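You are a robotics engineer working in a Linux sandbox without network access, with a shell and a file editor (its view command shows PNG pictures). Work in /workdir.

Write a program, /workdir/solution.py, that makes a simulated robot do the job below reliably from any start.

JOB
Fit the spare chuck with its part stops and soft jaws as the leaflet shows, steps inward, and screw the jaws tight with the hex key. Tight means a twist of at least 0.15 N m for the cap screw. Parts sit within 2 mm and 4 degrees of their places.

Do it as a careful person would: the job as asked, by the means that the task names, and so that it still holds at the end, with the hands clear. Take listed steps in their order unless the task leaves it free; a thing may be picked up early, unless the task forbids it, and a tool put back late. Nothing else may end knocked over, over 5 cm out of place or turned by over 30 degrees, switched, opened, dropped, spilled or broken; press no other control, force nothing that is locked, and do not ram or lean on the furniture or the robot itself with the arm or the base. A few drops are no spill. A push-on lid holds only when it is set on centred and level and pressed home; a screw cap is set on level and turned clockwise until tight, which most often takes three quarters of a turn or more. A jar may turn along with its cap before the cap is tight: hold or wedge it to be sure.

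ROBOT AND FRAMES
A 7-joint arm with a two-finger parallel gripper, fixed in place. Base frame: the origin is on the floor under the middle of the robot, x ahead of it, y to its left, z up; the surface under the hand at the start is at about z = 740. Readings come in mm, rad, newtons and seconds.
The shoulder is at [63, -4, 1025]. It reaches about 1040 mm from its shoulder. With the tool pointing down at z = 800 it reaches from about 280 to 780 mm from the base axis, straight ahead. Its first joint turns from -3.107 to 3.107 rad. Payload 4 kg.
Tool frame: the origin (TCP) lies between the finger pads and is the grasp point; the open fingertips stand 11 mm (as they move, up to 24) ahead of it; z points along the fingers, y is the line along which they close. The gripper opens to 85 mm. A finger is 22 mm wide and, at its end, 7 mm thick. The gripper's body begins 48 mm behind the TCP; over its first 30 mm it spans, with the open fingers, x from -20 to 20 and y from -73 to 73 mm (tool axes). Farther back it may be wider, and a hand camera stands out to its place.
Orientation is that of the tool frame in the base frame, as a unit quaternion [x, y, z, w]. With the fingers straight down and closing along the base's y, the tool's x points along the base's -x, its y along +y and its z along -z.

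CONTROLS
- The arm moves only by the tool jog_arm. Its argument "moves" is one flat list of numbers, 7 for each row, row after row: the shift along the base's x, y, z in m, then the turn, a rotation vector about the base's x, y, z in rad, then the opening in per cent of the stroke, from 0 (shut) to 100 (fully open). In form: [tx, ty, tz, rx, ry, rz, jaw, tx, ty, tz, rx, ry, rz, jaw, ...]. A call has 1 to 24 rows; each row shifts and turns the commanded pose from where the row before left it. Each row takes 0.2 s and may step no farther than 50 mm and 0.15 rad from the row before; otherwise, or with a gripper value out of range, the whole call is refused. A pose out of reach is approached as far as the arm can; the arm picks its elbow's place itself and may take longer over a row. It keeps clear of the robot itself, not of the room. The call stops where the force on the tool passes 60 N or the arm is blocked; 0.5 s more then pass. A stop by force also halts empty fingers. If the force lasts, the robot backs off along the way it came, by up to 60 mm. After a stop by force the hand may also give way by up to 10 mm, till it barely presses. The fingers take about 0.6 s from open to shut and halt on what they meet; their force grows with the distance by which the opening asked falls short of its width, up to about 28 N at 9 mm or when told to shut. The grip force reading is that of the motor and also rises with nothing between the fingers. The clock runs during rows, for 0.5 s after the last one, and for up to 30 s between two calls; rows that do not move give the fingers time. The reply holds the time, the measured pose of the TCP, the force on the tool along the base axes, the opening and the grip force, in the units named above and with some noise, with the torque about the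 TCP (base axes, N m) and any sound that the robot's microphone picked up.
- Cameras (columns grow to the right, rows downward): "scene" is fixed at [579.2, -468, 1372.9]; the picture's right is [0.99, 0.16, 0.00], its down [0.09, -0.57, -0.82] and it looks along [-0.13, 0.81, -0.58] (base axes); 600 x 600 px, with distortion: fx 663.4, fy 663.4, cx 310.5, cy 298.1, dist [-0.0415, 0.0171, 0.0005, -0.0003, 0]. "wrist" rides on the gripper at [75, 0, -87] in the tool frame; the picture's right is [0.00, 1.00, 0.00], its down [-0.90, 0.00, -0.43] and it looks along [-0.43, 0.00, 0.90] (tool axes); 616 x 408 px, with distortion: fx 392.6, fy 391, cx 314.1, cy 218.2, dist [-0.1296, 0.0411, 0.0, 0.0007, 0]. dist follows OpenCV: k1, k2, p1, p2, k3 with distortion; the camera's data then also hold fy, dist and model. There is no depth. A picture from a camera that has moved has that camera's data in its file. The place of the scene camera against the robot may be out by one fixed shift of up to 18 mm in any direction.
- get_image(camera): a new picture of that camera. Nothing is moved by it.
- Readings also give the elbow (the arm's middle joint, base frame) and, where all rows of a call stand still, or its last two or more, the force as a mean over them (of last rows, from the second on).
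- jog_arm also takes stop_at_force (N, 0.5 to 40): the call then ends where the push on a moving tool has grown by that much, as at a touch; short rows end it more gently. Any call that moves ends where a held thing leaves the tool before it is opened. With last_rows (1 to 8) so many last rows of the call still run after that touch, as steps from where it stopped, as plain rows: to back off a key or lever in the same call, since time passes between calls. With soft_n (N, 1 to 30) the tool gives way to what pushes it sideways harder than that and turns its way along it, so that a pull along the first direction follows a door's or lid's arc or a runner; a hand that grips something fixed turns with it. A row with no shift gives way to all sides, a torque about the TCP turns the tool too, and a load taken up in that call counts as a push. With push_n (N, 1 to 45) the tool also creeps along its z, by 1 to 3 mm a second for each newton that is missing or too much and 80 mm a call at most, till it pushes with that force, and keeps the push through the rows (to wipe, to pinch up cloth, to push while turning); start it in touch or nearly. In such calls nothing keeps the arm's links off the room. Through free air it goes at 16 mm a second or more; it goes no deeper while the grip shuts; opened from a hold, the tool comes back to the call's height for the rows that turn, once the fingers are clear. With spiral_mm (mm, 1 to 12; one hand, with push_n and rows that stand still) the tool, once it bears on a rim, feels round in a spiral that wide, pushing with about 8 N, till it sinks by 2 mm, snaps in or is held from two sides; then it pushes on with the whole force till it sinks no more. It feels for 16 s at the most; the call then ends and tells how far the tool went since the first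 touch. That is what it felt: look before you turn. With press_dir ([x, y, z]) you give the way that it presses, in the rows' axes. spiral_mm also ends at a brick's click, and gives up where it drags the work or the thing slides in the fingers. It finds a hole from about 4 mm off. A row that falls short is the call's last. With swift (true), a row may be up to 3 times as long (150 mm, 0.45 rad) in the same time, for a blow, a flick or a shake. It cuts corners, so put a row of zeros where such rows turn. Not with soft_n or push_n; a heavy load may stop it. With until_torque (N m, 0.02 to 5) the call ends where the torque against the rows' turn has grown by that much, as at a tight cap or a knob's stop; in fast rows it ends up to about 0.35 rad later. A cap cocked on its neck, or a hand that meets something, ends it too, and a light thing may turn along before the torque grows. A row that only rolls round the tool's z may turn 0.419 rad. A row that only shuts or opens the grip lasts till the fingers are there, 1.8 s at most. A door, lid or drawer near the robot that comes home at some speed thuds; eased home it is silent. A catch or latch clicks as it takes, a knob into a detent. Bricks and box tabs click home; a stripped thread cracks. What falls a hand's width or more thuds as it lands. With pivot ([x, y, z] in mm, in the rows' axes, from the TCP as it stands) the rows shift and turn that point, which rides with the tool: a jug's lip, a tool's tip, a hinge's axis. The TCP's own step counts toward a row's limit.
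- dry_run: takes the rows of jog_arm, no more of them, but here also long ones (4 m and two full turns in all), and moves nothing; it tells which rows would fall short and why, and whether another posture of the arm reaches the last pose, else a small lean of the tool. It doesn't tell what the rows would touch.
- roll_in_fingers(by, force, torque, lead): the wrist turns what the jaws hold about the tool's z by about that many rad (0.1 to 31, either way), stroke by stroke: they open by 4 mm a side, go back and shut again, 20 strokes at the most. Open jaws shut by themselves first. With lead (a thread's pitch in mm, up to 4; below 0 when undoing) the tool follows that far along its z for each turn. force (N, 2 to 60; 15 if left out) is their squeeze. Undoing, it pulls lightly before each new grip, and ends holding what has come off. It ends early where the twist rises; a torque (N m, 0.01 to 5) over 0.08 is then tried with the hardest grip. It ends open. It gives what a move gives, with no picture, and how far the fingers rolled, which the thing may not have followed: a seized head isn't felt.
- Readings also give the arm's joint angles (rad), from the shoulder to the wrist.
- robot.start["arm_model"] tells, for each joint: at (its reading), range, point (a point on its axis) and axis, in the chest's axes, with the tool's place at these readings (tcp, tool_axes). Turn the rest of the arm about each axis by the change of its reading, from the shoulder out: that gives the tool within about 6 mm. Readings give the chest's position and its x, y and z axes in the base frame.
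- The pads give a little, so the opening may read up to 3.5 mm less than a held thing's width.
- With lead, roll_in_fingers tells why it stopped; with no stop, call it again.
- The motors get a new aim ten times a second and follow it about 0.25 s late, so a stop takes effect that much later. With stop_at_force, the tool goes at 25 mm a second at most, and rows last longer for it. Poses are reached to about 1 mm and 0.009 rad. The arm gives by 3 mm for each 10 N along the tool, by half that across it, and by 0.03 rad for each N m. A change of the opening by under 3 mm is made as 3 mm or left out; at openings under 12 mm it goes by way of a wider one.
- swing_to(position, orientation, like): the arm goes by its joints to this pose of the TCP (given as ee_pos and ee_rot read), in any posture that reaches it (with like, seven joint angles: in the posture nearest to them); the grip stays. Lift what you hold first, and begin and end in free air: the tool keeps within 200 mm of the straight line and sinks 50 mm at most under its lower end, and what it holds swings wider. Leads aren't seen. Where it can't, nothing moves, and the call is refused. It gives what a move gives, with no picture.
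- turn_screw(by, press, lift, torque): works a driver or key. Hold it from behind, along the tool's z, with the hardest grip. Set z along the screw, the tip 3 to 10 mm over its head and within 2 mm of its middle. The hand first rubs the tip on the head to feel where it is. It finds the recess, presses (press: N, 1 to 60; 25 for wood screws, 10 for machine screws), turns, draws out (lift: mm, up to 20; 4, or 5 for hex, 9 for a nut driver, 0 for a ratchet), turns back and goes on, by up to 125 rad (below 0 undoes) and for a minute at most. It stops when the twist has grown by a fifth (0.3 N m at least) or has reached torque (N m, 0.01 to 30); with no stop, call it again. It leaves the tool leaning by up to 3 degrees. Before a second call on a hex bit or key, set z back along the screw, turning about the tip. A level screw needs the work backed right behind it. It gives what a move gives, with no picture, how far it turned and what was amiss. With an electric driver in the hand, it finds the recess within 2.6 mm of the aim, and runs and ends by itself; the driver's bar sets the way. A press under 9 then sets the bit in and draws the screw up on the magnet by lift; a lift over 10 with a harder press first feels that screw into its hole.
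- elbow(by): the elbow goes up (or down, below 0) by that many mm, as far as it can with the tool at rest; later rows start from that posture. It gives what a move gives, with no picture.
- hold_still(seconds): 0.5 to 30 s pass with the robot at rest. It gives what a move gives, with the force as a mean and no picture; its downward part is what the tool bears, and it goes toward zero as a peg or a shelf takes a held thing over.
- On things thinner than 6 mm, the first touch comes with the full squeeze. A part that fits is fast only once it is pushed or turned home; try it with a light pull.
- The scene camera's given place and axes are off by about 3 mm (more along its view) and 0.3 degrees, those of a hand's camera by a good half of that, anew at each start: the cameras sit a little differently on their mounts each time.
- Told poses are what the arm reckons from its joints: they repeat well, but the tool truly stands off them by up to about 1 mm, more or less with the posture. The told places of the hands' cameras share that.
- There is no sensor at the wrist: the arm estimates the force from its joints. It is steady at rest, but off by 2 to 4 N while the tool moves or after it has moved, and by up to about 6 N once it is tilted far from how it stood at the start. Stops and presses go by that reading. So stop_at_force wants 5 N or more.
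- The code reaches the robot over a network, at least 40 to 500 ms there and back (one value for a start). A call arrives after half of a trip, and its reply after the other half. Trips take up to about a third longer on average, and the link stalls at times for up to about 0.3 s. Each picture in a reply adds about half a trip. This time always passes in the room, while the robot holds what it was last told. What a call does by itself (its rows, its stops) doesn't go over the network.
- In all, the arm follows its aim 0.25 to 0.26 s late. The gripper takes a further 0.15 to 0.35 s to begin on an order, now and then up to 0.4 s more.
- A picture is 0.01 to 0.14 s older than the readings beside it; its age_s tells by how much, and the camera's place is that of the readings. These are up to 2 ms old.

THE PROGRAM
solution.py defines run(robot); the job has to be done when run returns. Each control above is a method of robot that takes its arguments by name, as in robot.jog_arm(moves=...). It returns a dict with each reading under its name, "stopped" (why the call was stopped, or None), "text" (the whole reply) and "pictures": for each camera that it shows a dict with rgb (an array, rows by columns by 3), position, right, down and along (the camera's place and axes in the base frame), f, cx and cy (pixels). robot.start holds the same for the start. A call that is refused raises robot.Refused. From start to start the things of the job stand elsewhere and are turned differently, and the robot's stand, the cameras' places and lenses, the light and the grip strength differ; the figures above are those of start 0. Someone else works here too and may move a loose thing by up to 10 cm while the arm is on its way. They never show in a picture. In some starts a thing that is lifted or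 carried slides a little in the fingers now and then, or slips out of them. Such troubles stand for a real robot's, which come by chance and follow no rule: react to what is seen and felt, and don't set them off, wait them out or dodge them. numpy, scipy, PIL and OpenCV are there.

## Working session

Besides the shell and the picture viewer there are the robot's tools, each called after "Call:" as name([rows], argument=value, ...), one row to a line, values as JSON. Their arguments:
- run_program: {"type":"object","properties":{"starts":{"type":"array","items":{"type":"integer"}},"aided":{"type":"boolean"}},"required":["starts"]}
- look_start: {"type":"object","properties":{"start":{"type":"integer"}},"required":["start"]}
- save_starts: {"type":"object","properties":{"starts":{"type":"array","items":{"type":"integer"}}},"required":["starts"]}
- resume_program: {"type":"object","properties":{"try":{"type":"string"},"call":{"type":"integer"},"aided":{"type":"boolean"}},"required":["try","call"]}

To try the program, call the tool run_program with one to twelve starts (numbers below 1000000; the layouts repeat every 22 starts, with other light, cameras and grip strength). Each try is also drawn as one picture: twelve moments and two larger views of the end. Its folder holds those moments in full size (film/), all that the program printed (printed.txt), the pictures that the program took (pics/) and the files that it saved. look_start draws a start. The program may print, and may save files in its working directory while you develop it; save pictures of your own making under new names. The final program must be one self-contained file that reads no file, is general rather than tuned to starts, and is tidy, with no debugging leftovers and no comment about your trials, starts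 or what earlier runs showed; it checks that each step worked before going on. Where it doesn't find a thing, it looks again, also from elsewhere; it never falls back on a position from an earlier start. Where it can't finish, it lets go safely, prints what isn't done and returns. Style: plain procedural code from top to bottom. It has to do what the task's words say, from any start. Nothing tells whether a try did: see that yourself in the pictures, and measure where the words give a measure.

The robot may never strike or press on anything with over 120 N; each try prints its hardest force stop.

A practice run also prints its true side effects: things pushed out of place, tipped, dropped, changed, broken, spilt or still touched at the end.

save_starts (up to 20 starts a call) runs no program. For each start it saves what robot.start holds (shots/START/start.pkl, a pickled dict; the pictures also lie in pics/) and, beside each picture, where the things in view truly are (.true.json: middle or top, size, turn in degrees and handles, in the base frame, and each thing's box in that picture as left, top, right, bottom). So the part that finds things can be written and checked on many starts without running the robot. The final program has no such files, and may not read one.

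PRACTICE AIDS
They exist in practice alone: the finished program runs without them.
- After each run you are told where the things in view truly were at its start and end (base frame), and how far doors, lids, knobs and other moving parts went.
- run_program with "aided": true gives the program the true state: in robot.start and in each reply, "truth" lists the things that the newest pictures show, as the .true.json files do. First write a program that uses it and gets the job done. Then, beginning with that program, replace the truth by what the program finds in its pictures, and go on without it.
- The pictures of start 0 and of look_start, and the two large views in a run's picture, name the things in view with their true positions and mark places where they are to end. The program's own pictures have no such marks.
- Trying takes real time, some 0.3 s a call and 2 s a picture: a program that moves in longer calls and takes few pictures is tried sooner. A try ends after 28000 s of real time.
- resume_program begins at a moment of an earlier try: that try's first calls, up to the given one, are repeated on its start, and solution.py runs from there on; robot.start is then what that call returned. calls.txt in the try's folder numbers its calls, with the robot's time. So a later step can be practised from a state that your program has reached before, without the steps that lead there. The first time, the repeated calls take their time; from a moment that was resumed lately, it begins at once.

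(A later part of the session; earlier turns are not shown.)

View /workdir/runs/032_start67/film.png

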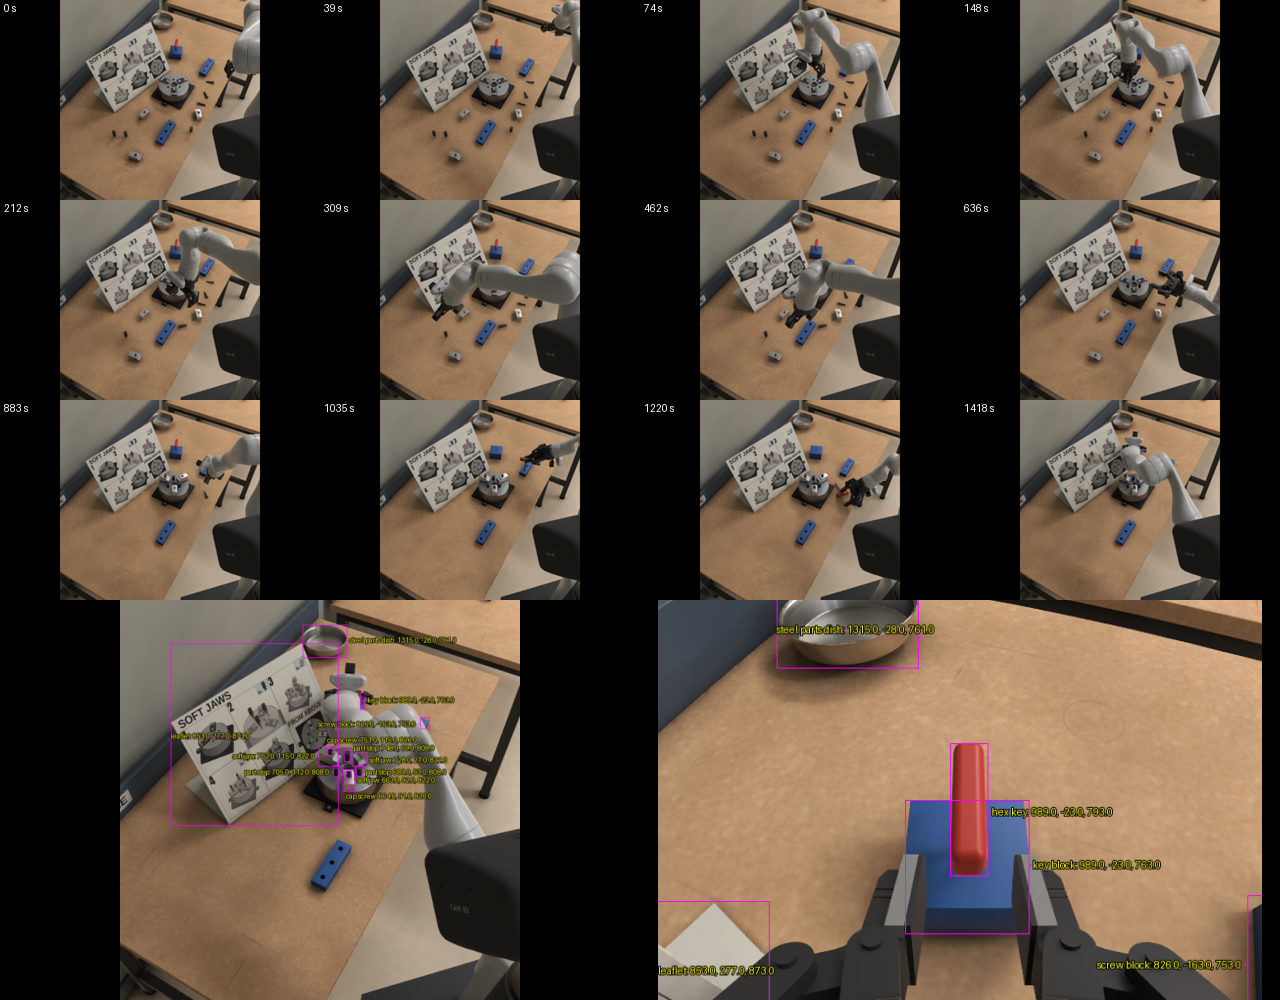

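```bash
cd /workdir; cat dev/p0_head.py dev/p1_geometry.py dev/p2_vision.py
```

```text
"""Fit the spare chuck: part stops, soft jaws (steps inward), cap screws, then tighten with the hex key.

Lengths are in mm and angles in rad. A pose is a 4 x 4 matrix in the base frame. A thing is a dict
with its kind and its pose T. The dict `job` carries the robot and all that is known of the table.
"""
from functools import lru_cache
from itertools import product

import cv2
import numpy as np
from scipy.optimize import linear_sum_assignment
from scipy.spatial.transform import Rotation


# ---------------------------------------------------------------- geometry

UP = np.array([0.0, 0.0, 1.0])
FLAT = np.array([1.0, 1.0, 0.0])


def unit(v):
    return v / np.maximum(np.linalg.norm(v, axis=-1, keepdims=True), 1e-9)


def wrap(a):
    return (a + np.pi) % (2 * np.pi) - np.pi


def ramp(x, low, high):
    return np.clip((x - low) / (high - low), 0, 1)


def heading(a):
    return np.array([np.cos(a), np.sin(a), 0.0])


def bearing(v):
    return np.arctan2(v[1], v[0])


def rot_y(a):
    c, s = np.cos(a), np.sin(a)
    return np.array([[c, 0, s], [0, 1.0, 0], [-s, 0, c]])


def rot_z(a):
    c, s = np.cos(a), np.sin(a)
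    return np.array([[c, -s, 0], [s, c, 0], [0, 0, 1.0]])


def rot(vector):
    return cv2.Rodrigues(np.array(vector, float))[0]


def rot_vector(R):
    return Rotation.from_matrix(R).as_rotvec()


def turn_between(a, b):
    return rot_vector(b[:3, :3] @ a[:3, :3].T)


def frame(p, R=np.eye(3)):
    T = np.eye(4)
    T[:3, :3], T[:3, 3] = R, p
    return T


def inverse(T):
    return frame(-T[:3, :3].T @ T[:3, 3], T[:3, :3].T)


def apply(T, points):
    return np.asarray(points, float) @ T[:3, :3].T + T[:3, 3]


def shifted(T, by):
    return frame(T[:3, 3] + by, T[:3, :3])


def backed(T, by):
    return shifted(T, -by * T[:3, 2])


def apart(a, b):
    """The level distance between two poses."""
    return np.linalg.norm(a[:2, 3] - b[:2, 3])


def apart_in_space(a, b):
    return np.linalg.norm(a[:3, 3] - b[:3, 3])


def hand_axes(yaw, lean=0.0):
    """The tool pointing down with its x along yaw, its tip then swung toward that way by lean."""
    return rot_z(yaw) @ np.diag([1.0, -1.0, -1.0]) @ rot_y(lean)


def adjust(misses, spread, noise, start=0.0):
    """Robust least squares for small corrections that are expected within spread of zero."""
    spread = np.array(spread, float)
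    x = start / spread
    slope = (np.array([misses(x * spread + step) for step in 0.01 * np.diag(spread)]) - misses(x * spread)).T * 100
    for _ in range(4):
        miss = misses(x * spread)
        weight = 0.15 / (noise ** 2 + miss ** 2)
        x -= np.linalg.solve(slope.T @ (weight[:, None] * slope) + np.eye(len(x)), slope.T @ (weight * miss) + x)
    return x * spread


# ---------------------------------------------------------------- shapes

# A shape's parts are (form, middle x y z, half size x y z). Stops, screws and the key have their
# origin at the tip, a jaw has its step toward -x, the chuck has its origin on its face.
BOX, ROD, ROUNDED = range(3)
SHAPES = {
    'stop': [(ROD, 0, 0, 6.5, 4.9, 4.9, 6.5), (ROD, 0, 0, 27, 7.9, 7.9, 14)],
    'screw': [(ROD, 0, 0, 17.5, 3.7, 3.7, 17.5), (ROD, 0, 0, 39, 6.5, 6.5, 4)],
    'jaw': [(BOX, -21.5, 0, 10, 6.5, 13, 10), (BOX, 6.5, 0, 15, 21.5, 13, 15)],
    'key': [(ROD, 0, 0, 38, 3.45, 3.0, 38), (ROUNDED, 0, 0, 85.5, 34.4, 7.7, 9.5)],
    'key block': [(BOX, 0, 0, 23, 36, 36, 23)],
    'stop block': [(BOX, 0, 0, 11, 66, 20, 11)],
    'screw block': [(BOX, 0, 0, 13, 66, 20, 13)],
    'chuck': [(ROD, 0, 0, -24.5, 80, 80, 24.5), (BOX, 0, 0, -55, 88, 88, 6), (BOX, 0, 0, -54, 12, 109, 7)],
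    'master jaw': [(BOX, 52.5, 0, 2.5, 26.5, 15, 2.5), (BOX, 35.5, 0, 7, 8.2, 3.7, 1.5), (BOX, 70, 0, 7, 3.7, 14, 1.5)],
    'leaflet': [(BOX, 50, 0, 152, 50, 212, 152)],
    'wall': [(BOX, 100, 0, 500, 100, 1500, 500)],
    'hand': [(BOX, 0, 0, -68, 22, 48, 22), (ROD, 0, 0, -115, 44, 44, 35), (ROD, 0, 0, -255, 52, 52, 105),
             (BOX, -43, 0, -97, 14, 19, 26), (BOX, 79, 0, -94, 22, 17, 19), (BOX, 50, 0, -145, 35, 51, 38)],
}
# How the corners of each form are cut back: not at all, by a chamfer, by a round.
INSETS = {BOX: np.zeros((1, 3)), ROD: np.array([[1, 1, 0], [0, 0, 1]]),
          ROUNDED: 4 - 4 * unit(np.array(list(np.ndindex(3, 3, 3)))[1:])}
CHUCK_HEIGHT, RECESS = 61.0, (ROD, 0, 0, -18, 18.5, 18.5, 2)
THIRDS = [frame([0, 0, 0], rot_z(k * 2 * np.pi / 3)) for k in range(3)]


@lru_cache(maxsize=None)
def corners(part):
    """Points whose convex hull is that part."""
    turns = np.arange(24) * np.pi / 12
    ring = np.c_[np.cos(turns), np.sin(turns)] if part[0] == ROD else np.array([[1, 1], [-1, 1], [-1, -1], [1, -1]])
    ends = np.vstack([np.c_[ring, np.full(len(ring), z)] for z in (-1, 1)])
    return (ends[:, None] * (part[4:] - INSETS[part[0]])).reshape(-1, 3) + part[1:4]


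def all_corners(kind):
    return np.vstack([corners(part) for part in SHAPES[kind]])


@lru_cache(maxsize=None)
def centre_of(kind):
    return (all_corners(kind).min(0) + all_corners(kind).max(0)) / 2


def middle(thing):
    return apply(thing['T'], centre_of(thing['kind']))


def solids(things):
    """The boxes and cylinders of these things, stacked for distance()."""
    poses = np.array([t['T'] @ frame(part[1:4]) for t in things for part in SHAPES[t['kind']]]).reshape(-1, 4, 4)
    parts = np.array([part for t in things for part in SHAPES[t['kind']]], float).reshape(-1, 7)
    return poses, parts[:, 0] == ROD, parts[:, 4:]


def distance(solid, points):
    """Each point's distance from the nearest solid, negative inside, 40 at the most."""
    poses, is_round, half = solid
    points = np.ascontiguousarray(points.T)
    extent = (np.abs(poses[:, :3, :3]) @ half[:, :, None])[..., 0]
    near = (np.maximum(points.min(1) - poses[:, :3, 3], poses[:, :3, 3] - points.max(1)) - extent).max(1) < 40
    nearest = np.full(points.shape[1], 40.0)
    for T, rod, (a, b, c) in zip(poses[near], is_round[near], half[near]):
        x, y, z = np.abs(T[:3, :3].T @ (points - T[:3, 3:]))
        x, y, z = (np.sqrt(x * x + y * y) - a, -np.inf, z - c) if rod else (x - a, y - b, z - c)
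        outside = np.sqrt(np.maximum(x, 0) ** 2 + np.maximum(y, 0) ** 2 + np.maximum(z, 0) ** 2)
        nearest = np.minimum(nearest, outside + np.minimum(np.maximum(np.maximum(x, y), z), 0))
    return nearest


@lru_cache(maxsize=None)
def skin(part, spacing):
    """Points all over the surface of a box or cylinder."""
    half = np.array(part[4:], float)
    grid = np.meshgrid(*[np.linspace(-1, 1, int(2 * h / spacing) + 2) for h in half])
    points = np.stack(grid, -1).reshape(-1, 3)
    points = points[np.abs(points).max(1) > 0.999]
    if part[0] == ROD:
        points[:, :2] = unit(points[:, :2]) * np.abs(points[:, :2]).max(1, keepdims=True)
    return points * half + part[1:4]


def finger_tip(opening):
    """How far the fingertips stand ahead of the TCP."""
    return np.sqrt(57.15 ** 2 - (opening / 2 - 5.8) ** 2) - 32.85


def finger_parts(opening):
    """The fingers and their links as boxes in the tool frame."""
    tip = finger_tip(opening)
    # half width, from and to outward of the pad's face, from and to behind the tip
    boxes = [(11, 0, 7.6, 0, 38), (9, 7.5, 14.5, 9, 39), (12, 14, 22, 31, 44), (14, 14, 33, 42, 70 + tip), (19.5, 1, 14, 38, 70 + tip)]
    return [(BOX, 0, side * (opening + y0 + y1) / 2, tip - (z0 + z1) / 2, x, (y1 - y0) / 2, (z1 - z0) / 2)
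            for side in (1, -1) for x, y0, y1, z0, z1 in boxes]


# ---------------------------------------------------------------- pictures

MOUNT = frame([75, 0, -87], np.array([[0, -0.9023, -0.4311], [1, 0, 0], [0, -0.4311, 0.9023]]))
LAYER_SCALE = 4096
# For each colour: the layers in which its outline is sought, with the weights of a rise and a fall outward.
CONTRASTS = {'black': [('grey', 1, 0.8)], 'bright': [('tan', 1, 0), ('grey', 0.3, 0.6)],
             'red': [('unred', 1, 0)], 'blue': [('tan', 1, 0), ('grey', 1, 1)]}
COLOURS = {'stop': ('black', 'black'), 'screw': ('black', 'black'), 'jaw': ('bright', 'bright'), 'key': ('black', 'red'),
           'key block': ('blue',), 'stop block': ('blue',), 'screw block': ('blue',)}


def project(pic, points, pose=None):
    pose = pic['pose'] if pose is None else pose
    q = (points - pose[:3, 3]) @ pose[:3, :3]
    depth = np.maximum(q[..., 2], 1.0)
    x, y = np.clip(q[..., 0] / depth, -3, 3), np.clip(q[..., 1] / depth, -3, 3)
    k1, k2, p1, p2, k3 = pic['dist']
    r2 = np.minimum(x * x + y * y, 1.5)
    bend = 1 + r2 * (k1 + r2 * (k2 + r2 * k3))
    bent = [x * bend + 2 * p1 * x * y + p2 * (r2 + 2 * x * x), y * bend + p1 * (r2 + 2 * y * y) + 2 * p2 * x * y]
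    return np.stack(bent, -1) * pic['focus'] + pic['centre']


def sample(layer, uv):
    if uv.size == 0:
        return np.zeros(uv.shape[:-1])
    grid = uv.astype(np.float32).reshape(len(uv), -1, 2)
    return cv2.remap(layer, grid, None, cv2.INTER_LINEAR).reshape(uv.shape[:-1]) / np.float32(LAYER_SCALE)


def blur(layer, sigma):
    return cv2.GaussianBlur(layer, (0, 0), sigma)


def paint_hull(layer, uv, value):
    cv2.fillConvexPoly(layer, cv2.convexHull(np.round(uv * 16).astype(np.int32)), value, shift=4)


def develop(shot, trim=np.eye(4), opening=None):
    """A camera's picture with its pose and lens, and colour layers measured against the bare table."""
    u, _, vt = np.linalg.svd(np.c_[shot['right'], shot['down'], shot['along']])
    told = frame(shot['position'], u @ vt)
    pic = {'told': told, 'pose': told @ trim, 'focus': np.array([shot['f'], shot.get('fy', shot['f'])]),
           'centre': np.array([shot['cx'], shot['cy']]), 'dist': shot.get('dist', [0] * 5)}
    rgb = np.asarray(shot['rgb'], np.float32)
    clear = np.zeros(rgb.shape[:2], np.float32)
    clear[3:-3, 3:-3] = 1
    if opening is not None:
        for part in finger_parts(opening):
            paint_hull(clear, project(pic, corners(part), MOUNT @ trim), 0)
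        clear = cv2.erode(clear, np.ones((7, 7)))
    soft = blur(rgb, 0.7)
    logs, light = np.log(soft + 6), np.log(soft.mean(2) + 6)
    warm, rosy = logs[..., 0] - logs[..., 2], logs[..., 0] - logs[..., 1]
    wood = (warm > 0.3) & (warm < 0.9) & (rosy > 0.08) & (rosy < 0.45) & (light > 4)
    usual = [np.median(a[wood]) for a in (light, warm, rosy)] if wood.sum() > 2000 else [4.95, 0.5, 0.22]
    shade, warm, rosy = light - usual[0], warm - usual[1], rosy - usual[2]
    level = np.exp(usual[0])
    cold, dark = ramp(-warm, 0.15, 0.33), ramp(-shade, 0.65, 1.05)
    blue, red = ramp(-warm, 0.8, 1.05), ramp(rosy, 0.25, 0.5)
    plain = (1 - blue) * (1 - red)
    layers = {'open': clear, 'shade': shade, 'warm': warm, 'grey': rgb.mean(2) / level, 'blue': blue, 'red': red,
              'tan': (soft[..., 0] * np.exp(-usual[1]) - soft[..., 2]) / level * 1.5,
              'unred': (soft[..., 1] - soft[..., 0] * np.exp(-usual[2])) / level,
              'wood': (1 - cold) * (1 - dark) * plain * clear,
              'black': np.maximum(cold, dark) * plain * ramp(-shade, -0.1, 0.3) * clear,
              'bright': cold * plain * ramp(shade, -0.7, -0.35),
              'handle': cv2.dilate(blur(red, 1.0), np.ones((3, 3)))}
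    return dict(pic, **{name: (layer * LAYER_SCALE).astype(np.int16) for name, layer in layers.items()})


def trace(pic, contrasts, uv, normals, reach):
    """The steepest step along each normal within reach pixels: its offset and its height."""
    steps = np.arange(-reach - 1, reach + 1.01, 0.5)
    line = uv[:, None] + steps[:, None] * normals[:, None]
    side = (normals @ [[0, 1], [-1, 0]])[:, None]
    rise = 0
    for layer, up, down in contrasts:
        profile = sum(sample(pic[layer], line + k * side) for k in (-1, 0, 1)) / 3
        change = profile[:, 2:] - profile[:, :-2]
        rise = rise + np.maximum(up * change, -down * change)
    k = (rise * (1 - 0.4 * (steps[1:-1] / reach) ** 2))[:, 1:-1].argmax(1) + 1
    before, peak, after = (rise[np.arange(len(k)), k + i] for i in (-1, 0, 1))
    between = np.clip(0.25 * (before - after) / np.minimum(before - 2 * peak + after, -1e-6), -0.5, 0.5)
    return steps[k + 1] + between, peak


def in_sight(pic, points, solid):
    """Which points lie in the picture, with neither a finger nor one of these solids before them."""
    if len(points) == 0:
        return np.zeros(0, bool)
    ways = unit(pic['pose'][:3, 3] - points)[:, None] * np.r_[4:40:4, 40:110:9][:, None] + points[:, None]
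    blocked = distance(solid, ways.reshape(-1, 3)).reshape(len(points), -1).min(1) < 0.8
    return (sample(pic['open'], project(pic, points)) > 0.99) & ~blocked


def outline(pic, thing):
    """For each part, points on the thing's outline (of a box: on its upper face) and their outward normals."""
    hulls = []
    for part in SHAPES[thing['kind']]:
        points = apply(thing['T'], corners(part))
        if part[0] == BOX:
            points = points[np.argsort(points[:, 2])[4:]]
        uv = project(pic, points)
        order = cv2.convexHull(uv.astype(np.float32), clockwise=False, returnPoints=False).ravel()
        sides = np.roll(uv[order], -1, 0) - uv[order]
        hulls.append((points[order], uv[order], np.linalg.norm(sides, axis=1), unit(sides) @ [[0, -1], [1, 0]]))
    found = []
    for i, (points, uv, lengths, normals) in enumerate(hulls):
        ends = np.cumsum(lengths)
        along = np.arange(1.0, ends[-1], max(2.0, ends[-1] / 120))
        k = np.searchsorted(ends, along)
        back = ((ends[k] - along) / lengths[k])[:, None]
        spots = points[k] * back + np.roll(points, -1, 0)[k] * (1 - back)
        keep = np.full(len(spots), True)
        for _, other, _, outward in hulls[:i] + hulls[i + 1:]:
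            keep &= ((project(pic, spots)[:, None] - other) * outward).sum(2).max(1) > 1.0
        found.append((spots[keep], normals[k][keep]))
    return found


def edges(pic, thing, solid, reach):
    """A thing's visible edge points and what the picture shows at them."""
    if thing['kind'] == 'chuck':
        return chuck_marks(pic, thing['T'], solid, reach)
    rows, total = [], 0
    for (points, normals), colour in zip(outline(pic, thing), COLOURS[thing['kind']]):
        seen = in_sight(pic, points, solid)
        if colour != 'red':
            seen &= sample(pic['handle'], project(pic, points)) < 0.5
        points, normals, total = points[seen], normals[seen], total + len(seen)
        uv = project(pic, points)
        offset, rise = trace(pic, CONTRASTS[colour], uv, normals, reach)
        side = np.round(np.arctan2(*normals.T) / (np.pi / 2)).astype(int) % 4
        rows.append((points, normals, uv + offset[:, None] * normals, offset, rise,
                     sample(pic[colour], uv - 2.5 * normals), 1 / np.maximum(np.bincount(side, minlength=4), 6)[side]))
    mark = dict(zip(('points', 'normals', 'uv', 'offset', 'rise', 'filled', 'rarity'), map(np.concatenate, zip(*rows))))
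    return dict(mark, pic=pic, share=len(mark['points']) / max(total, 1))


def edge_misses(mark, points, pose=None):
    good = mark['rise'] > 0.035
    return ((project(mark['pic'], points[good], pose) - mark['uv'][good]) * mark['normals'][good]).sum(1)


def fit(thing, pics, solid, spread, reaches, axes=None):
    """The thing moved onto its edges in the pictures. spread: how far it may shift and turn in the frame axes."""
    axes = frame(middle(thing)) if axes is None else axes
    first, change = thing['T'], np.zeros(6)

    def pose(x):
        return axes @ frame(x[:3], rot(x[3:])) @ inverse(axes) @ first

    for reach in reaches:
        marks = [edges(pic, thing, solid, reach) for pic in pics]
        undo = inverse(thing['T'])

        def misses(x):
            return np.concatenate([edge_misses(mark, apply(pose(x) @ undo, mark['points'])) for mark in marks])

        change = adjust(misses, np.array(spread) + 1e-6, max(reach / 5, 0.5), change)
        thing = dict(thing, T=pose(change))
    return thing


def agreement(thing, pics, solid, even=False):
    """How well the pictures show the thing there (0 to 1), and how many whole views of it they add up to.
    With even, a short end counts as much as a long side."""
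    marks = [edges(pic, thing, solid, 3) for pic in pics]
    offset, rise, filled = (np.concatenate([m[name] for m in marks]) for name in ('offset', 'rise', 'filled'))
    if len(offset) == 0:
        return 0.0, 0.0
    hits = ramp(rise, 0.02, 0.06) * ramp(-np.abs(offset), -2.0, -0.8)
    hit = np.average(hits, weights=np.concatenate([m['rarity'] for m in marks]) if even else None)
    return float(hit * ramp(filled.mean(), 0.2, 0.75)), sum(mark['share'] for mark in marks)


# ---------------------------------------------------------------- the chuck and the hand camera

def plan_grid(pic, area, z):
    """Where the cells of a level map at height z lie in the picture. area: x0, y0, cell size, columns, rows."""
    x0, y0, cell, columns, rows = area
    x, y = np.meshgrid(*[start + cell * np.arange(n, dtype=np.float32) for start, n in ((x0, columns), (y0, rows))])
    points = np.dstack([x, y, np.full(x.shape, z)]).astype(np.float32)
    return project(pic, points, pic['pose'].astype(np.float32)).astype(np.float32)


def peaks(score_at, turns, area, least, radius, most):
    """The best local maxima over the maps that score_at gives for these turns, as (score, x, y, turn)."""
    x0, y0, cell, columns, rows = area
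    best, which = np.zeros((2, rows, columns), np.float32)
    for turn in turns:
        score = score_at(turn)
        which[score > best] = turn
        best = np.maximum(best, score)
    top = (best >= cv2.dilate(best, np.ones((2 * int(radius / cell) + 1,) * 2))) & (best > least)
    return sorted(((best[j, i], x0 + i * cell, y0 + j * cell, float(which[j, i])) for j, i in np.argwhere(top)),
                  reverse=True)[:most]


def chuck_guesses(pic, z):
    """Poses at which the picture shows something like a bright face with three dark bars, the best first."""
    area = (-600.0, -1000.0, 2.5, 680, 800)
    uv = plan_grid(pic, area, z)
    seen = sample(pic['open'], uv) > 0.99
    if not seen.any():
        return []
    view = sample(pic['shade'], uv)
    view[~seen] = view[seen].mean()
    x, y = np.meshgrid(*[np.arange(-31, 32) * 2.5] * 2)
    ring = ((np.hypot(x, y) < 74) & (np.hypot(x, y) > 20)).astype(np.float32)
    ring /= ring.sum()
    contrast = np.sqrt(np.maximum(cv2.filter2D(view ** 2, -1, ring) - cv2.filter2D(view, -1, ring) ** 2, 0) + 0.01)

    def score_at(turn):
        face = np.ones(x.shape)
        for a in turn + np.arange(3) * 2 * np.pi / 3:
            u, w = x * np.cos(a) + y * np.sin(a), np.abs(y * np.cos(a) - x * np.sin(a))
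            face[((u > 26) & (w < 14.5)) | (np.hypot(u + 35, w) < 5)] = 0
            face[((u > 27) & (u < 44) & (w < 4)) | ((u > 66) & (w < 14))] = 0.6
        face -= (face * ring).sum()
        return cv2.filter2D(view, -1, face * ring / np.sqrt((face ** 2 * ring).sum())) / contrast * seen

    return [frame([px, py, z], rot_z(turn))
            for _, px, py, turn in peaks(score_at, np.radians(np.arange(0, 120, 6)), area, 0.35, 75, 4)]


def straight(a, b, outward, count, sign):
    """Edge model rows: point, direction along, direction outward, and whether outside is brighter."""
    share = (np.arange(count)[:, None] + 0.5) / count
    rest = np.r_[unit(np.subtract(b, a, dtype=float)), outward, sign]
    return np.c_[np.array(a) * (1 - share) + np.array(b) * share, np.tile(rest, (count, 1))]


def rectangle(x0, x1, y, z, counts, sign):
    return np.vstack([straight([x0 + 1.5, s * y, z], [x1 - 1.5, s * y, z], [0, s, 0], counts[0], sign) for s in (1, -1)]
                     + [straight([x, 1.5 - y, z], [x, y - 1.5, z], [s, 0, 0], counts[1], sign)
                        for x, s in ((x0, -1), (x1, 1))])


def arc(x, radius, z, turns, sign):
    out = np.c_[np.cos(turns), np.sin(turns), 0 * turns]
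    return np.c_[out * radius + [x, 0, z], np.cross(UP, out), out, np.full(len(turns), sign)]


def chuck_edges():
    master = rectangle(26, 79, 15, 5.06, (16, 8), 1)
    third = np.vstack([arc(0, 80.1, -1.2, np.radians(np.linspace(20, 100, 24)), -1),
                       arc(-35.06, 5.26, -0.5, np.arange(12) * np.pi / 6, 1), master[master[:, 0] < 66],
                       rectangle(27.4, 43.75, 3.73, 8.5, (7, 3), -1), rectangle(66.4, 73.85, 13.8, 8.5, (3, 12), -1)])
    return np.vstack([np.c_[third[:, :9] @ np.kron(np.eye(3), T[:3, :3].T), third[:, 9]] for T in THIRDS])


def open_finger_edges():
    x, tip, y, outer = 9.6, 9.6, 41.9, 50.2
    return np.vstack([row for s in (1, -1) for row in (
        straight([-8, s * y, tip], [8, s * y, tip], [0, 0, 1], 10, 1),
        straight([-x, s * y, tip - 3], [-x, s * y, tip - 25], [-1, 0, 0], 12, 1),
        straight([x, s * (y + 1.5), tip], [x, s * (outer - 1.5), tip], [0, 0, 1], 5, 1),
        straight([x, s * outer, tip - 2], [x, s * outer, tip - 9], [0, s, 0], 5, 1))])


def model_marks(pic, model, T, reach, pose=None):
    """What the picture shows at the rows of an edge model that stands at T."""
    points = apply(T, model[:, :3])
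    uv = project(pic, points, pose)
    along, outward = (project(pic, points + 0.2 * model[:, k:k + 3] @ T[:3, :3].T, pose) - uv for k in (3, 6))
    normals = unit(along) @ [[0, 1], [-1, 0]]
    normals *= np.sign((normals * outward).sum(1) * model[:, 9])[:, None]
    offset, rise = trace(pic, [('grey', 1, 0)], uv, normals, reach)
    return {'pic': pic, 'points': points, 'normals': normals, 'uv': uv + offset[:, None] * normals,
            'offset': offset, 'rise': rise, 'filled': np.ones(len(uv)), 'share': min(len(uv) / 100, 1)}


def chuck_marks(pic, chuck, solid, reach):
    """The chuck's edges whose side walls are hidden from the camera, and the rims of its holes."""
    model = chuck_edges()
    away = ((apply(inverse(chuck), pic['pose'][:3, 3]) - model[:, :3]) * model[:, 6:9]).sum(1) < 0
    usable = (away | (model[:, 2] == -0.5)) & in_sight(pic, apply(chuck, model[:, :3]), solid)
    return model_marks(pic, model[usable], chuck, reach)


def calibrate(chuck, trim, pics, reaches):
    """The chuck's pose and the hand camera's offset on its mount that best suit these pictures,
    which were taken with the fingers wide open."""
    for reach in reaches:
        for pic in pics:
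            pic['pose'] = pic['told'] @ trim
        faces = [chuck_marks(pic, chuck, solids([]), reach) for pic in pics]
        fingers = [model_marks(pic, open_finger_edges(), np.eye(4), max(reach, 4), MOUNT @ trim) for pic in pics]
        start = np.r_[0, 0, 0, 0, trim[:3, 3], rot_vector(trim[:3, :3])]

        def poses(x):
            return chuck @ frame(x[:3], rot_z(x[3])), frame(x[4:7], rot(x[7:]))

        def misses(x):
            T, offset = poses(x)
            motion = T @ inverse(chuck)
            return np.concatenate([edge_misses(m, apply(motion, m['points']), m['pic']['told'] @ offset) for m in faces]
                                  + [edge_misses(m, m['points'], MOUNT @ offset) for m in fingers])

        chuck, trim = poses(adjust(misses, [20, 20, 10, 0.1] + [1.5] * 3 + [0.002] * 3, max(reach / 4, 0.6), start))
    for pic in pics:
        pic['pose'] = pic['told'] @ trim
    return chuck, trim


def chuck_agreement(pic, chuck):
    mark = chuck_marks(pic, chuck, solids([]), 3)
    return ((mark['rise'] > 0.05) & (np.abs(mark['offset']) < 1.2)).sum() / max(len(mark['rise']), 100)


def square_to_plate(chuck, pics):
    """The chuck's pose turned by thirds so that its y runs through the lugs of its black plate."""
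    spots = [(x, y, -49) for x in (-76, 76) for y in (-76, 76)] + [(x, y, -52) for x in (-8, 8) for y in (-102, 102)]

    def blackness(T):
        return sum(sample(pic['black'], project(pic, apply(T, spots))).sum() for pic in pics)

    return max((chuck @ third for third in THIRDS), key=blackness)
```

```bash
cd /workdir; cat dev/p3_find.py dev/p3_tumble.py
```

```text
# ---------------------------------------------------------------- finding the things on the table

LYING = {'stop': rot_y(np.pi / 2), 'screw': rot_y(np.radians(85.0)), 'key': rot_y(np.radians(86.5)) @ rot_z(np.pi / 2)}
ON_SIDE = rot([np.pi / 2, 0, 0])
# How each kind may rest: its turn, and the heights above the table of what it may rest on.
RESTS = {
    'key block': [(np.eye(3), [0])], 'stop block': [(np.eye(3), [0])], 'screw block': [(np.eye(3), [0])],
    'key': [(np.eye(3), [6])],
    'jaw': [(np.eye(3), [0, 12])],
    'stop': [(np.eye(3), [0, 9, 12]), (LYING['stop'], [0, 12])],
    'screw': [(np.eye(3), [0, 6, 12]), (LYING['screw'], [0, 12])],
}
BLOCKS = ['key block', 'stop block', 'screw block']
COUNTS = {'key block': 1, 'stop block': 1, 'screw block': 1, 'key': 1, 'jaw': 3, 'stop': 3, 'screw': 3}


def resting(kind, turn, spot):
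    """A thing turned so, with its middle over the spot and its lowest point at the spot's height."""
    points = all_corners(kind) @ turn.T
    centre = (points.min(0) + points.max(0)) / 2
    return {'kind': kind, 'T': frame(spot - [centre[0], centre[1], points[:, 2].min()], turn)}


def area_round(points, margin, cell):
    low, high = np.min(points, 0)[:2] - margin, np.max(points, 0)[:2] + margin
    return (low[0], low[1], cell) + tuple(int(n) + 1 for n in (high - low) / cell)


def edge_field(layers, floor):
    """Edge directions as doubled angles (complex), with a length near 1 on any clear edge."""
    slopes = [cv2.Scharr(a, -1, 1, 0) / 32 + 1j * cv2.Scharr(a, -1, 0, 1) / 32 for a in layers]
    return sum(g * g for g in slopes) / (sum(np.abs(g) ** 2 for g in slopes) + floor ** 2)


def plan_maps(pics, area, z, filling, known):
    """Edges and filling of the level plane at height z as the pictures show them on average."""
    field, filled, count = 0, 0, 0
    for pic in pics:
        clear = pic['open'].copy()
        for thing in known:
            for part in SHAPES[thing['kind']]:
                points = apply(thing['T'], corners(part))
                if points[:, 2].max() > z + 2 and thing['kind'] != 'leaflet':
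                    paint_hull(clear, project(pic, np.maximum(points, [-np.inf, -np.inf, z])), 0)
        uv = plan_grid(pic, area, z)
        seen = (sample(clear, uv) > 0.99).astype(np.float32)
        field = field + seen * edge_field([sample(pic['shade'], uv), 1.3 * sample(pic['warm'], uv)], 0.05)
        filled, count = filled + seen * sample(pic[filling], uv), count + seen
    return field / np.maximum(count, 1.3), filled / np.maximum(count, 1.3)


def stencil(thing, cell, size):
    """A thing seen from straight above, on a small map centred on the origin."""
    mask = np.zeros((4 * size, 4 * size), np.float32)
    for part in SHAPES[thing['kind']]:
        paint_hull(mask, apply(thing['T'], corners(part))[:, :2] * 4 / cell + 2 * size - 0.5, 1)
    return cv2.resize(mask, (size, size), interpolation=cv2.INTER_AREA)


def guesses(kind, turn, floor, pics, area, known):
    """Poses at which the pictures show something with the top view of this kind, resting so."""
    points = apply(resting(kind, turn, floor * UP)['T'], all_corners(kind))
    lying = kind in LYING and abs(turn[2, 2]) < 0.5
    field, filled = plan_maps(pics, area, points[:, 2].mean() if lying else points[:, 2].max(), COLOURS[kind][-1], known)
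    size = 2 * int(np.hypot(*points[:, :2].T).max() / area[2]) + 7

    def score_at(yaw):
        mask = stencil(resting(kind, rot_z(yaw) @ turn, floor * UP), area[2], size)
        rim = edge_field([blur(mask, 0.7)], 0.3)
        edged = cv2.filter2D(field.real, -1, rim.real) + cv2.filter2D(field.imag, -1, rim.imag)
        return np.maximum(edged, 0) / np.abs(rim).sum() * cv2.filter2D(filled, -1, mask / mask.sum())

    yaws = np.arange(36 if lying else 1 if kind in ('stop', 'screw') else 18) * np.pi / 18
    return [resting(kind, rot_z(yaw + flip) @ turn, np.array([x, y, floor]))
            for _, x, y, yaw in peaks(score_at, yaws, area, 0.13, 8, 2 * COUNTS[kind] + 2)
            for flip in ([0, np.pi] if kind == 'jaw' else [0])]


def clash(thing, solid):
    """How deep a thing reaches into the solids, leaving out the half that may stand in a hole."""
    points = np.vstack([skin(part, 6) for part in SHAPES[thing['kind']]])
    upper = points[points[:, 2] > points[:, 2].max() / 2]
    core = [upper.mean(0), SHAPES[thing['kind']][-1][1:4]]
    return max(-distance(solid, apply(thing['T'], upper)).min(), 5 - distance(solid, apply(thing['T'], core)).min())


def on_table(job, points, margin=0.0):
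    return all(cv2.pointPolygonTest(job['table'], (float(p[0]), float(p[1])), True) > margin
               for p in np.reshape(points, (-1, 3)))


def find(job, pics, kinds, area, known, rests=RESTS):
    """The things of these kinds that the pictures show in the area, besides the known ones."""
    solid = solids(known)
    seen = []
    for kind in kinds:
        for turn, floors in rests[kind]:
            for floor in floors:
                for thing in guesses(kind, turn, job['top'] + floor, pics, area, known):
                    foot = middle(thing) * FLAT + (job['top'] + floor) * UP
                    borne = floor == 0 or kind == 'key' or distance(solid, foot[None])[0] < 6
                    if not borne or not on_table(job, foot) or clash(thing, solid) > 6:
                        continue
                    tilt = 0.03 if kind == 'key' else 0
                    thing = fit(thing, pics, solid, [4, 4, 0, tilt, tilt, 0.15], (6, 4, 3))
                    score, views = agreement(thing, pics, solid)
                    seen.append(dict(thing, score=score * min(1.0, 0.4 + 0.4 * views)))
    found = []
    for thing in sorted(seen, key=lambda t: -t['score']):
        count = sum(other['kind'] == thing['kind'] for other in known + found)
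        if thing['score'] > 0.45 and count < COUNTS[thing['kind']] and clash(thing, solids(known + found)) < 2.5:
            found.append(thing)
    return found


def table_outline(pics, chuck, top):
    """The outline of the wooden top that the chuck stands on, as far as the pictures show it."""
    area = x0, y0, cell, _, _ = area_round([chuck[:3, 3]], 800, 5.0)
    grids = [(pic, plan_grid(pic, area, top)) for pic in pics]
    wood = sum(sample(pic['wood'], uv) for pic, uv in grids)
    wood /= np.maximum(sum(sample(pic['open'], uv) for pic, uv in grids), 0.9)
    solid = cv2.morphologyEx((wood > 0.6).astype(np.uint8), cv2.MORPH_OPEN, np.ones((5, 5)))
    _, labels = cv2.connectedComponents(solid)
    middle_cell = int(800 / cell)
    near = labels[middle_cell - 40:middle_cell + 40, middle_cell - 40:middle_cell + 40]
    cells = np.argwhere(np.isin(labels, near[near > 0]))[:, ::-1]
    return cv2.convexHull((cells * cell + [x0, y0]).astype(np.float32))


def find_leaflet(pics, chuck, top):
    """A list with the leaflet's board, which leans back from a straight lower edge behind the chuck."""
    area = area_round([apply(chuck, [230, 0, 0])], 500, 4.0)
    grids = [(pic, plan_grid(pic, area, top)) for pic in pics]
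    wood = np.max([sample(pic['wood'], uv) for pic, uv in grids], 0)
    board = np.max([sample(pic['open'], uv) for pic, uv in grids], 0) * (1 - 2 * wood)
    x, y = np.meshgrid(*[np.arange(-65, 66) * 4.0] * 2)

    def score_at(yaw):
        u, w = x * np.cos(yaw) + y * np.sin(yaw), np.abs(y * np.cos(yaw) - x * np.sin(yaw))
        band = ((np.abs(u) < 20) & (w < 240)) * np.where((u > 0) & (w < 210), 1.0, -1.0)
        score = np.minimum(*[cv2.filter2D(board, -1, band * side / side.sum()) for side in (band > 0, band < 0)])
        return (score + cv2.filter2D(board, -1, band / np.abs(band).sum())) / 2

    yaws = bearing(chuck[:3, 0]) + np.radians(np.arange(-30, 31, 2))
    poses = [frame([px, py, top], rot_z(yaw) @ rot_y(0.52)) for _, px, py, yaw in peaks(score_at, yaws, area, 0.3, 60, 6)]
    return [{'kind': 'leaflet', 'T': T} for T in poses if 80 < apply(inverse(chuck), T[:3, 3])[0] < 380][:1]


def chuck_things(chuck):
    return [{'kind': 'chuck', 'T': chuck}] + [{'kind': 'master jaw', 'T': chuck @ third} for third in THIRDS]


def find_all(job, pics, known, points, margin):
    """All loose things within the margin of these points: the large ones first, as they hide the small ones."""
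    found = []
    for kinds, cell in ((BLOCKS, 3.0), (['key', 'jaw'], 2.0), (['stop', 'screw'], 1.5)):
        found += find(job, pics, kinds, area_round(points, margin, cell), known + found)
    return found


# ---------------------------------------------------------------- finding a thing that has tumbled

# The 24 ways to turn a box onto a face, and the rounds of the search: poses kept, tries for each, blur, step.
FACES = np.array(sorted(Rotation.create_group('O').as_matrix(), key=np.trace, reverse=True))
ROUNDS = [(400, 12, 2.2, 3.0), (100, 25, 1.3, 2.0), (30, 50, 0.7, 1.2), (14, 60, 0.7, 0.6)]


@lru_cache(maxsize=None)
def wire_model(kind):
    """Rows along a kind's edges, about its middle: a point, the stretch of edge that it stands for,
    the normals of the two faces there, and for a rod's sides the offset across the line of sight."""
    rows = []
    for part, other in zip(SHAPES[kind], SHAPES[kind][::-1]):
        centre, half, own = np.array(part[1:4]), np.array(part[4:]), []
        for along, a, b in [np.roll(np.eye(3), k, 0) for k in ([1] if part[0] == ROD else range(3))]:
            count = int(half @ along / 4.5) + 1
            stretch = 2 * along * half / count
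            for p in centre + stretch * (np.arange(count)[:, None] - (count - 1) / 2):
                if part[0] == ROD:
                    own += [np.r_[p, stretch, a, -a, s * half[0]] for s in (1, -1)]
                else:
                    own += [np.r_[p + half * (s * a + t * b), stretch, s * a, t * b, 0] for s in (1, -1) for t in (1, -1)]
        if part[0] == ROD:
            own += [np.r_[centre + half * (out + s * UP), np.cross(UP, out) * half * np.pi / 3, out, s * UP, 0]
                    for s in (1, -1) for out in map(heading, np.arange(6) * np.pi / 3)]
        rows += [row for row in own if max(np.abs(row[:3] - other[1:4]) - other[4:]) > 0.1]
    return (np.array(rows) - np.r_[centre_of(kind), np.zeros(10)]).astype(np.float32)


def relief(job, area):
    """A map of how high the known things stand, with the recess in the middle of the chuck."""
    x0, y0, cell, columns, rows = area
    heights = np.full((rows, columns), job['top'], np.float32)
    hulls = [apply(thing['T'], corners(part)) for thing in job['things'] for part in SHAPES[thing['kind']]
             if thing['kind'] not in ('leaflet', 'wall')]
    for points in sorted(hulls, key=lambda points: points[:, 2].max()) + [apply(job['chuck']['T'], corners(RECESS))]:
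        paint_hull(heights, (points[:, :2] - (x0, y0)) / cell, points[:, 2].max())
    return cv2.erode(heights, np.ones((3, 3)))


def cells(layer, area, spots):
    """A map's values at these spots, which are given as x + iy."""
    x0, y0, cell, columns, rows = area
    i = np.clip((spots.real - x0) / cell + 0.5, 0, columns - 1).astype(np.int32)
    return layer.take(i + columns * np.clip((spots.imag - y0) / cell + 0.5, 0, rows - 1).astype(np.int32))


def hovering(kind, turns, places, heights, area):
    """How far a thing stays above the relief, for many poses of its middle at once."""
    hull = np.vstack([skin(part, 14) for part in SHAPES[kind]]) - centre_of(kind)
    points = turns.astype(np.float32) @ hull.T.astype(np.float32) + places[:, :, None].astype(np.float32)
    return (points[:, 2] - cells(heights, area, points[:, 0] + 1j * points[:, 1])).min(1)


def edge_views(pics, area, z, softness):
    """For each picture: the camera's place, and its blurred edge directions on a level map at height z."""
    views = []
    for pic in pics:
        uv = plan_grid(pic, area, z)
        field = edge_field([sample(pic['shade'], uv), 0.7 * sample(pic['warm'], uv)], 0.025)
        field *= sample(pic['open'], uv) > 0.99
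        real, imag = (blur(a, softness) - 0.7 * blur(a, 2.5 * softness + 1) for a in (field.real, field.imag))
        views.append({'eye': pic['pose'][:3, 3].astype(np.float32), 'area': area, 'z': np.float32(z),
                      'field': ((real + 1j * imag) * np.hypot(1, softness / 1.3)).astype(np.complex64)})
    return views


def wire_scores(kind, turns, places, views):
    """How well a thing's edges agree with the views, for many poses of its middle at once."""
    model, R, total = wire_model(kind).T, turns.astype(np.float32), 0
    for view in views:
        eye = view['eye']
        ray = places.astype(np.float32) - eye
        slope, drop = ((ray[:, 0] + 1j * ray[:, 1]) / ray[:, 2])[:, None], view['z'] - eye[2]
        onto_map = (R[:, 0] + 1j * R[:, 1] - slope * R[:, 2]) * (drop / ray[:, 2:])
        back = -np.einsum('nij,ni->nj', R, ray)
        side = (onto_map[:, 0] * back[:, 1] - onto_map[:, 1] * back[:, 0]) / (np.hypot(back[:, 0], back[:, 1]) + 1e-3)
        offset = (onto_map @ model[:3] + side[:, None] * model[12]) * (1 / (1 + R[:, 2] / ray[:, 2:] @ model[:3]))
        found = cells(view['field'], view['area'], np.complex64(eye[0] + 1j * eye[1]) + slope * drop + offset)
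        stretch = onto_map @ model[3:6]
        length, shown = np.abs(stretch) + 1e-3, np.maximum(back @ model[6:9], back @ model[9:12]) >= 0
        total -= (shown * (found * (stretch * stretch).conj()).real / length).sum(1) / (shown * length).sum(1)
    return total / len(views)


def tumbles(job, kind, pics, spot, margin):
    """Poses near the spot, in any turn, that suit the pictures: many are tried, and the best of them refined."""
    random, area, count = job['random'], area_round([spot], margin + 70, 1.0), 2000
    heights, views = relief(job, area), edge_views(pics, area, spot[2], ROUNDS[0][2])
    batches = []
    for _ in range(int(margin ** 2 / 70) + 20):
        tilts = random.normal(size=(count, 3)) * FLAT * random.choice([0.03, 0.2, 0.5], (count, 1))
        turns = Rotation.from_rotvec(UP * random.uniform(-np.pi, np.pi, (count, 1))) * Rotation.from_rotvec(tilts)
        turns = turns.as_matrix() @ FACES[random.integers(24, size=count)]
        places = spot + random.uniform(-margin, margin, (count, 3))
        places[:, 2] -= hovering(kind, turns, places, heights, area) + random.choice([0, 0, 0, 4], count)
        scores = wire_scores(kind, turns, places, views)
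        best = np.argsort(-scores)[:100]
        batches.append((turns[best], places[best], scores[best]))
    turns, places, scores = map(np.concatenate, zip(*batches))
    for keep, tries, softness, step in ROUNDS:
        best = np.argsort(-scores)
        first = np.unique(np.round(np.c_[places / 10, turns[:, :, 2]][best]), axis=0, return_index=True)[1]
        best, views = best[np.sort(first)[:keep]], edge_views(pics, area, spot[2], softness)
        turns, places, count = turns[best], places[best], len(best) * tries
        for _ in range(4):
            changed = np.arange(count) % tries > 0
            moves = random.normal(size=(count, 6)) * random.uniform(0.2, 1, (count, 1)) * step * changed[:, None]
            flips = FACES[random.integers(24, size=count) * (random.random(count) < 0.15) * changed]
            turns = Rotation.from_rotvec(moves[:, 3:] / 17).as_matrix() @ np.repeat(turns, tries, 0) @ flips
            places = np.repeat(places, tries, 0) + moves[:, :3]
            scores = wire_scores(kind, turns, places, views)
            scores -= 0.15 * ramp(np.abs(hovering(kind, turns, places, heights, area) + 2), 5, 15)
            best = scores.reshape(-1, tries).argmax(1) + np.arange(0, count, tries)
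            turns, places, scores = turns[best], places[best], scores[best]
    return [{'kind': kind, 'T': frame(p, R) @ frame(-centre_of(kind))} for p, R in zip(places, turns)]


def flipped(thing):
    """The thing turned end for end and, a jaw, rolled onto its other sides."""
    about = frame(centre_of(thing['kind']))
    turns = [R for R in FACES if abs(R[0, 0]) > 0.5] if thing['kind'] == 'jaw' else [np.eye(3), rot_y(np.pi)]
    return [dict(thing, T=thing['T'] @ about @ frame(0, R) @ inverse(about)) for R in turns]


def ranked(job, things, pics):
    """These guesses fitted to the pictures and scored, the best first. A thing that is truly there scores near 1."""
    solid, found = obstacles(job), []
    for thing in things:
        thing = fit(thing, pics, solid, [1.5, 1.5, 1.5, 0.06, 0.06, 0.06], (5, 3, 3))
        (score, views), spot = agreement(thing, pics, solid), middle(thing)
        wires = wire_scores(thing['kind'], thing['T'][None, :3, :3], spot[None],
                            edge_views(pics, area_round([spot], 75, 1.0), spot[2], 0.7))[0]
        if clash(thing, solids([other for other in job['things'] if other is not job['chuck']])) < 4.5:
            found.append(dict(thing, score=wires + 0.6 * score * min(views, 1)))
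    return sorted(found, key=lambda thing: -thing['score'])
```

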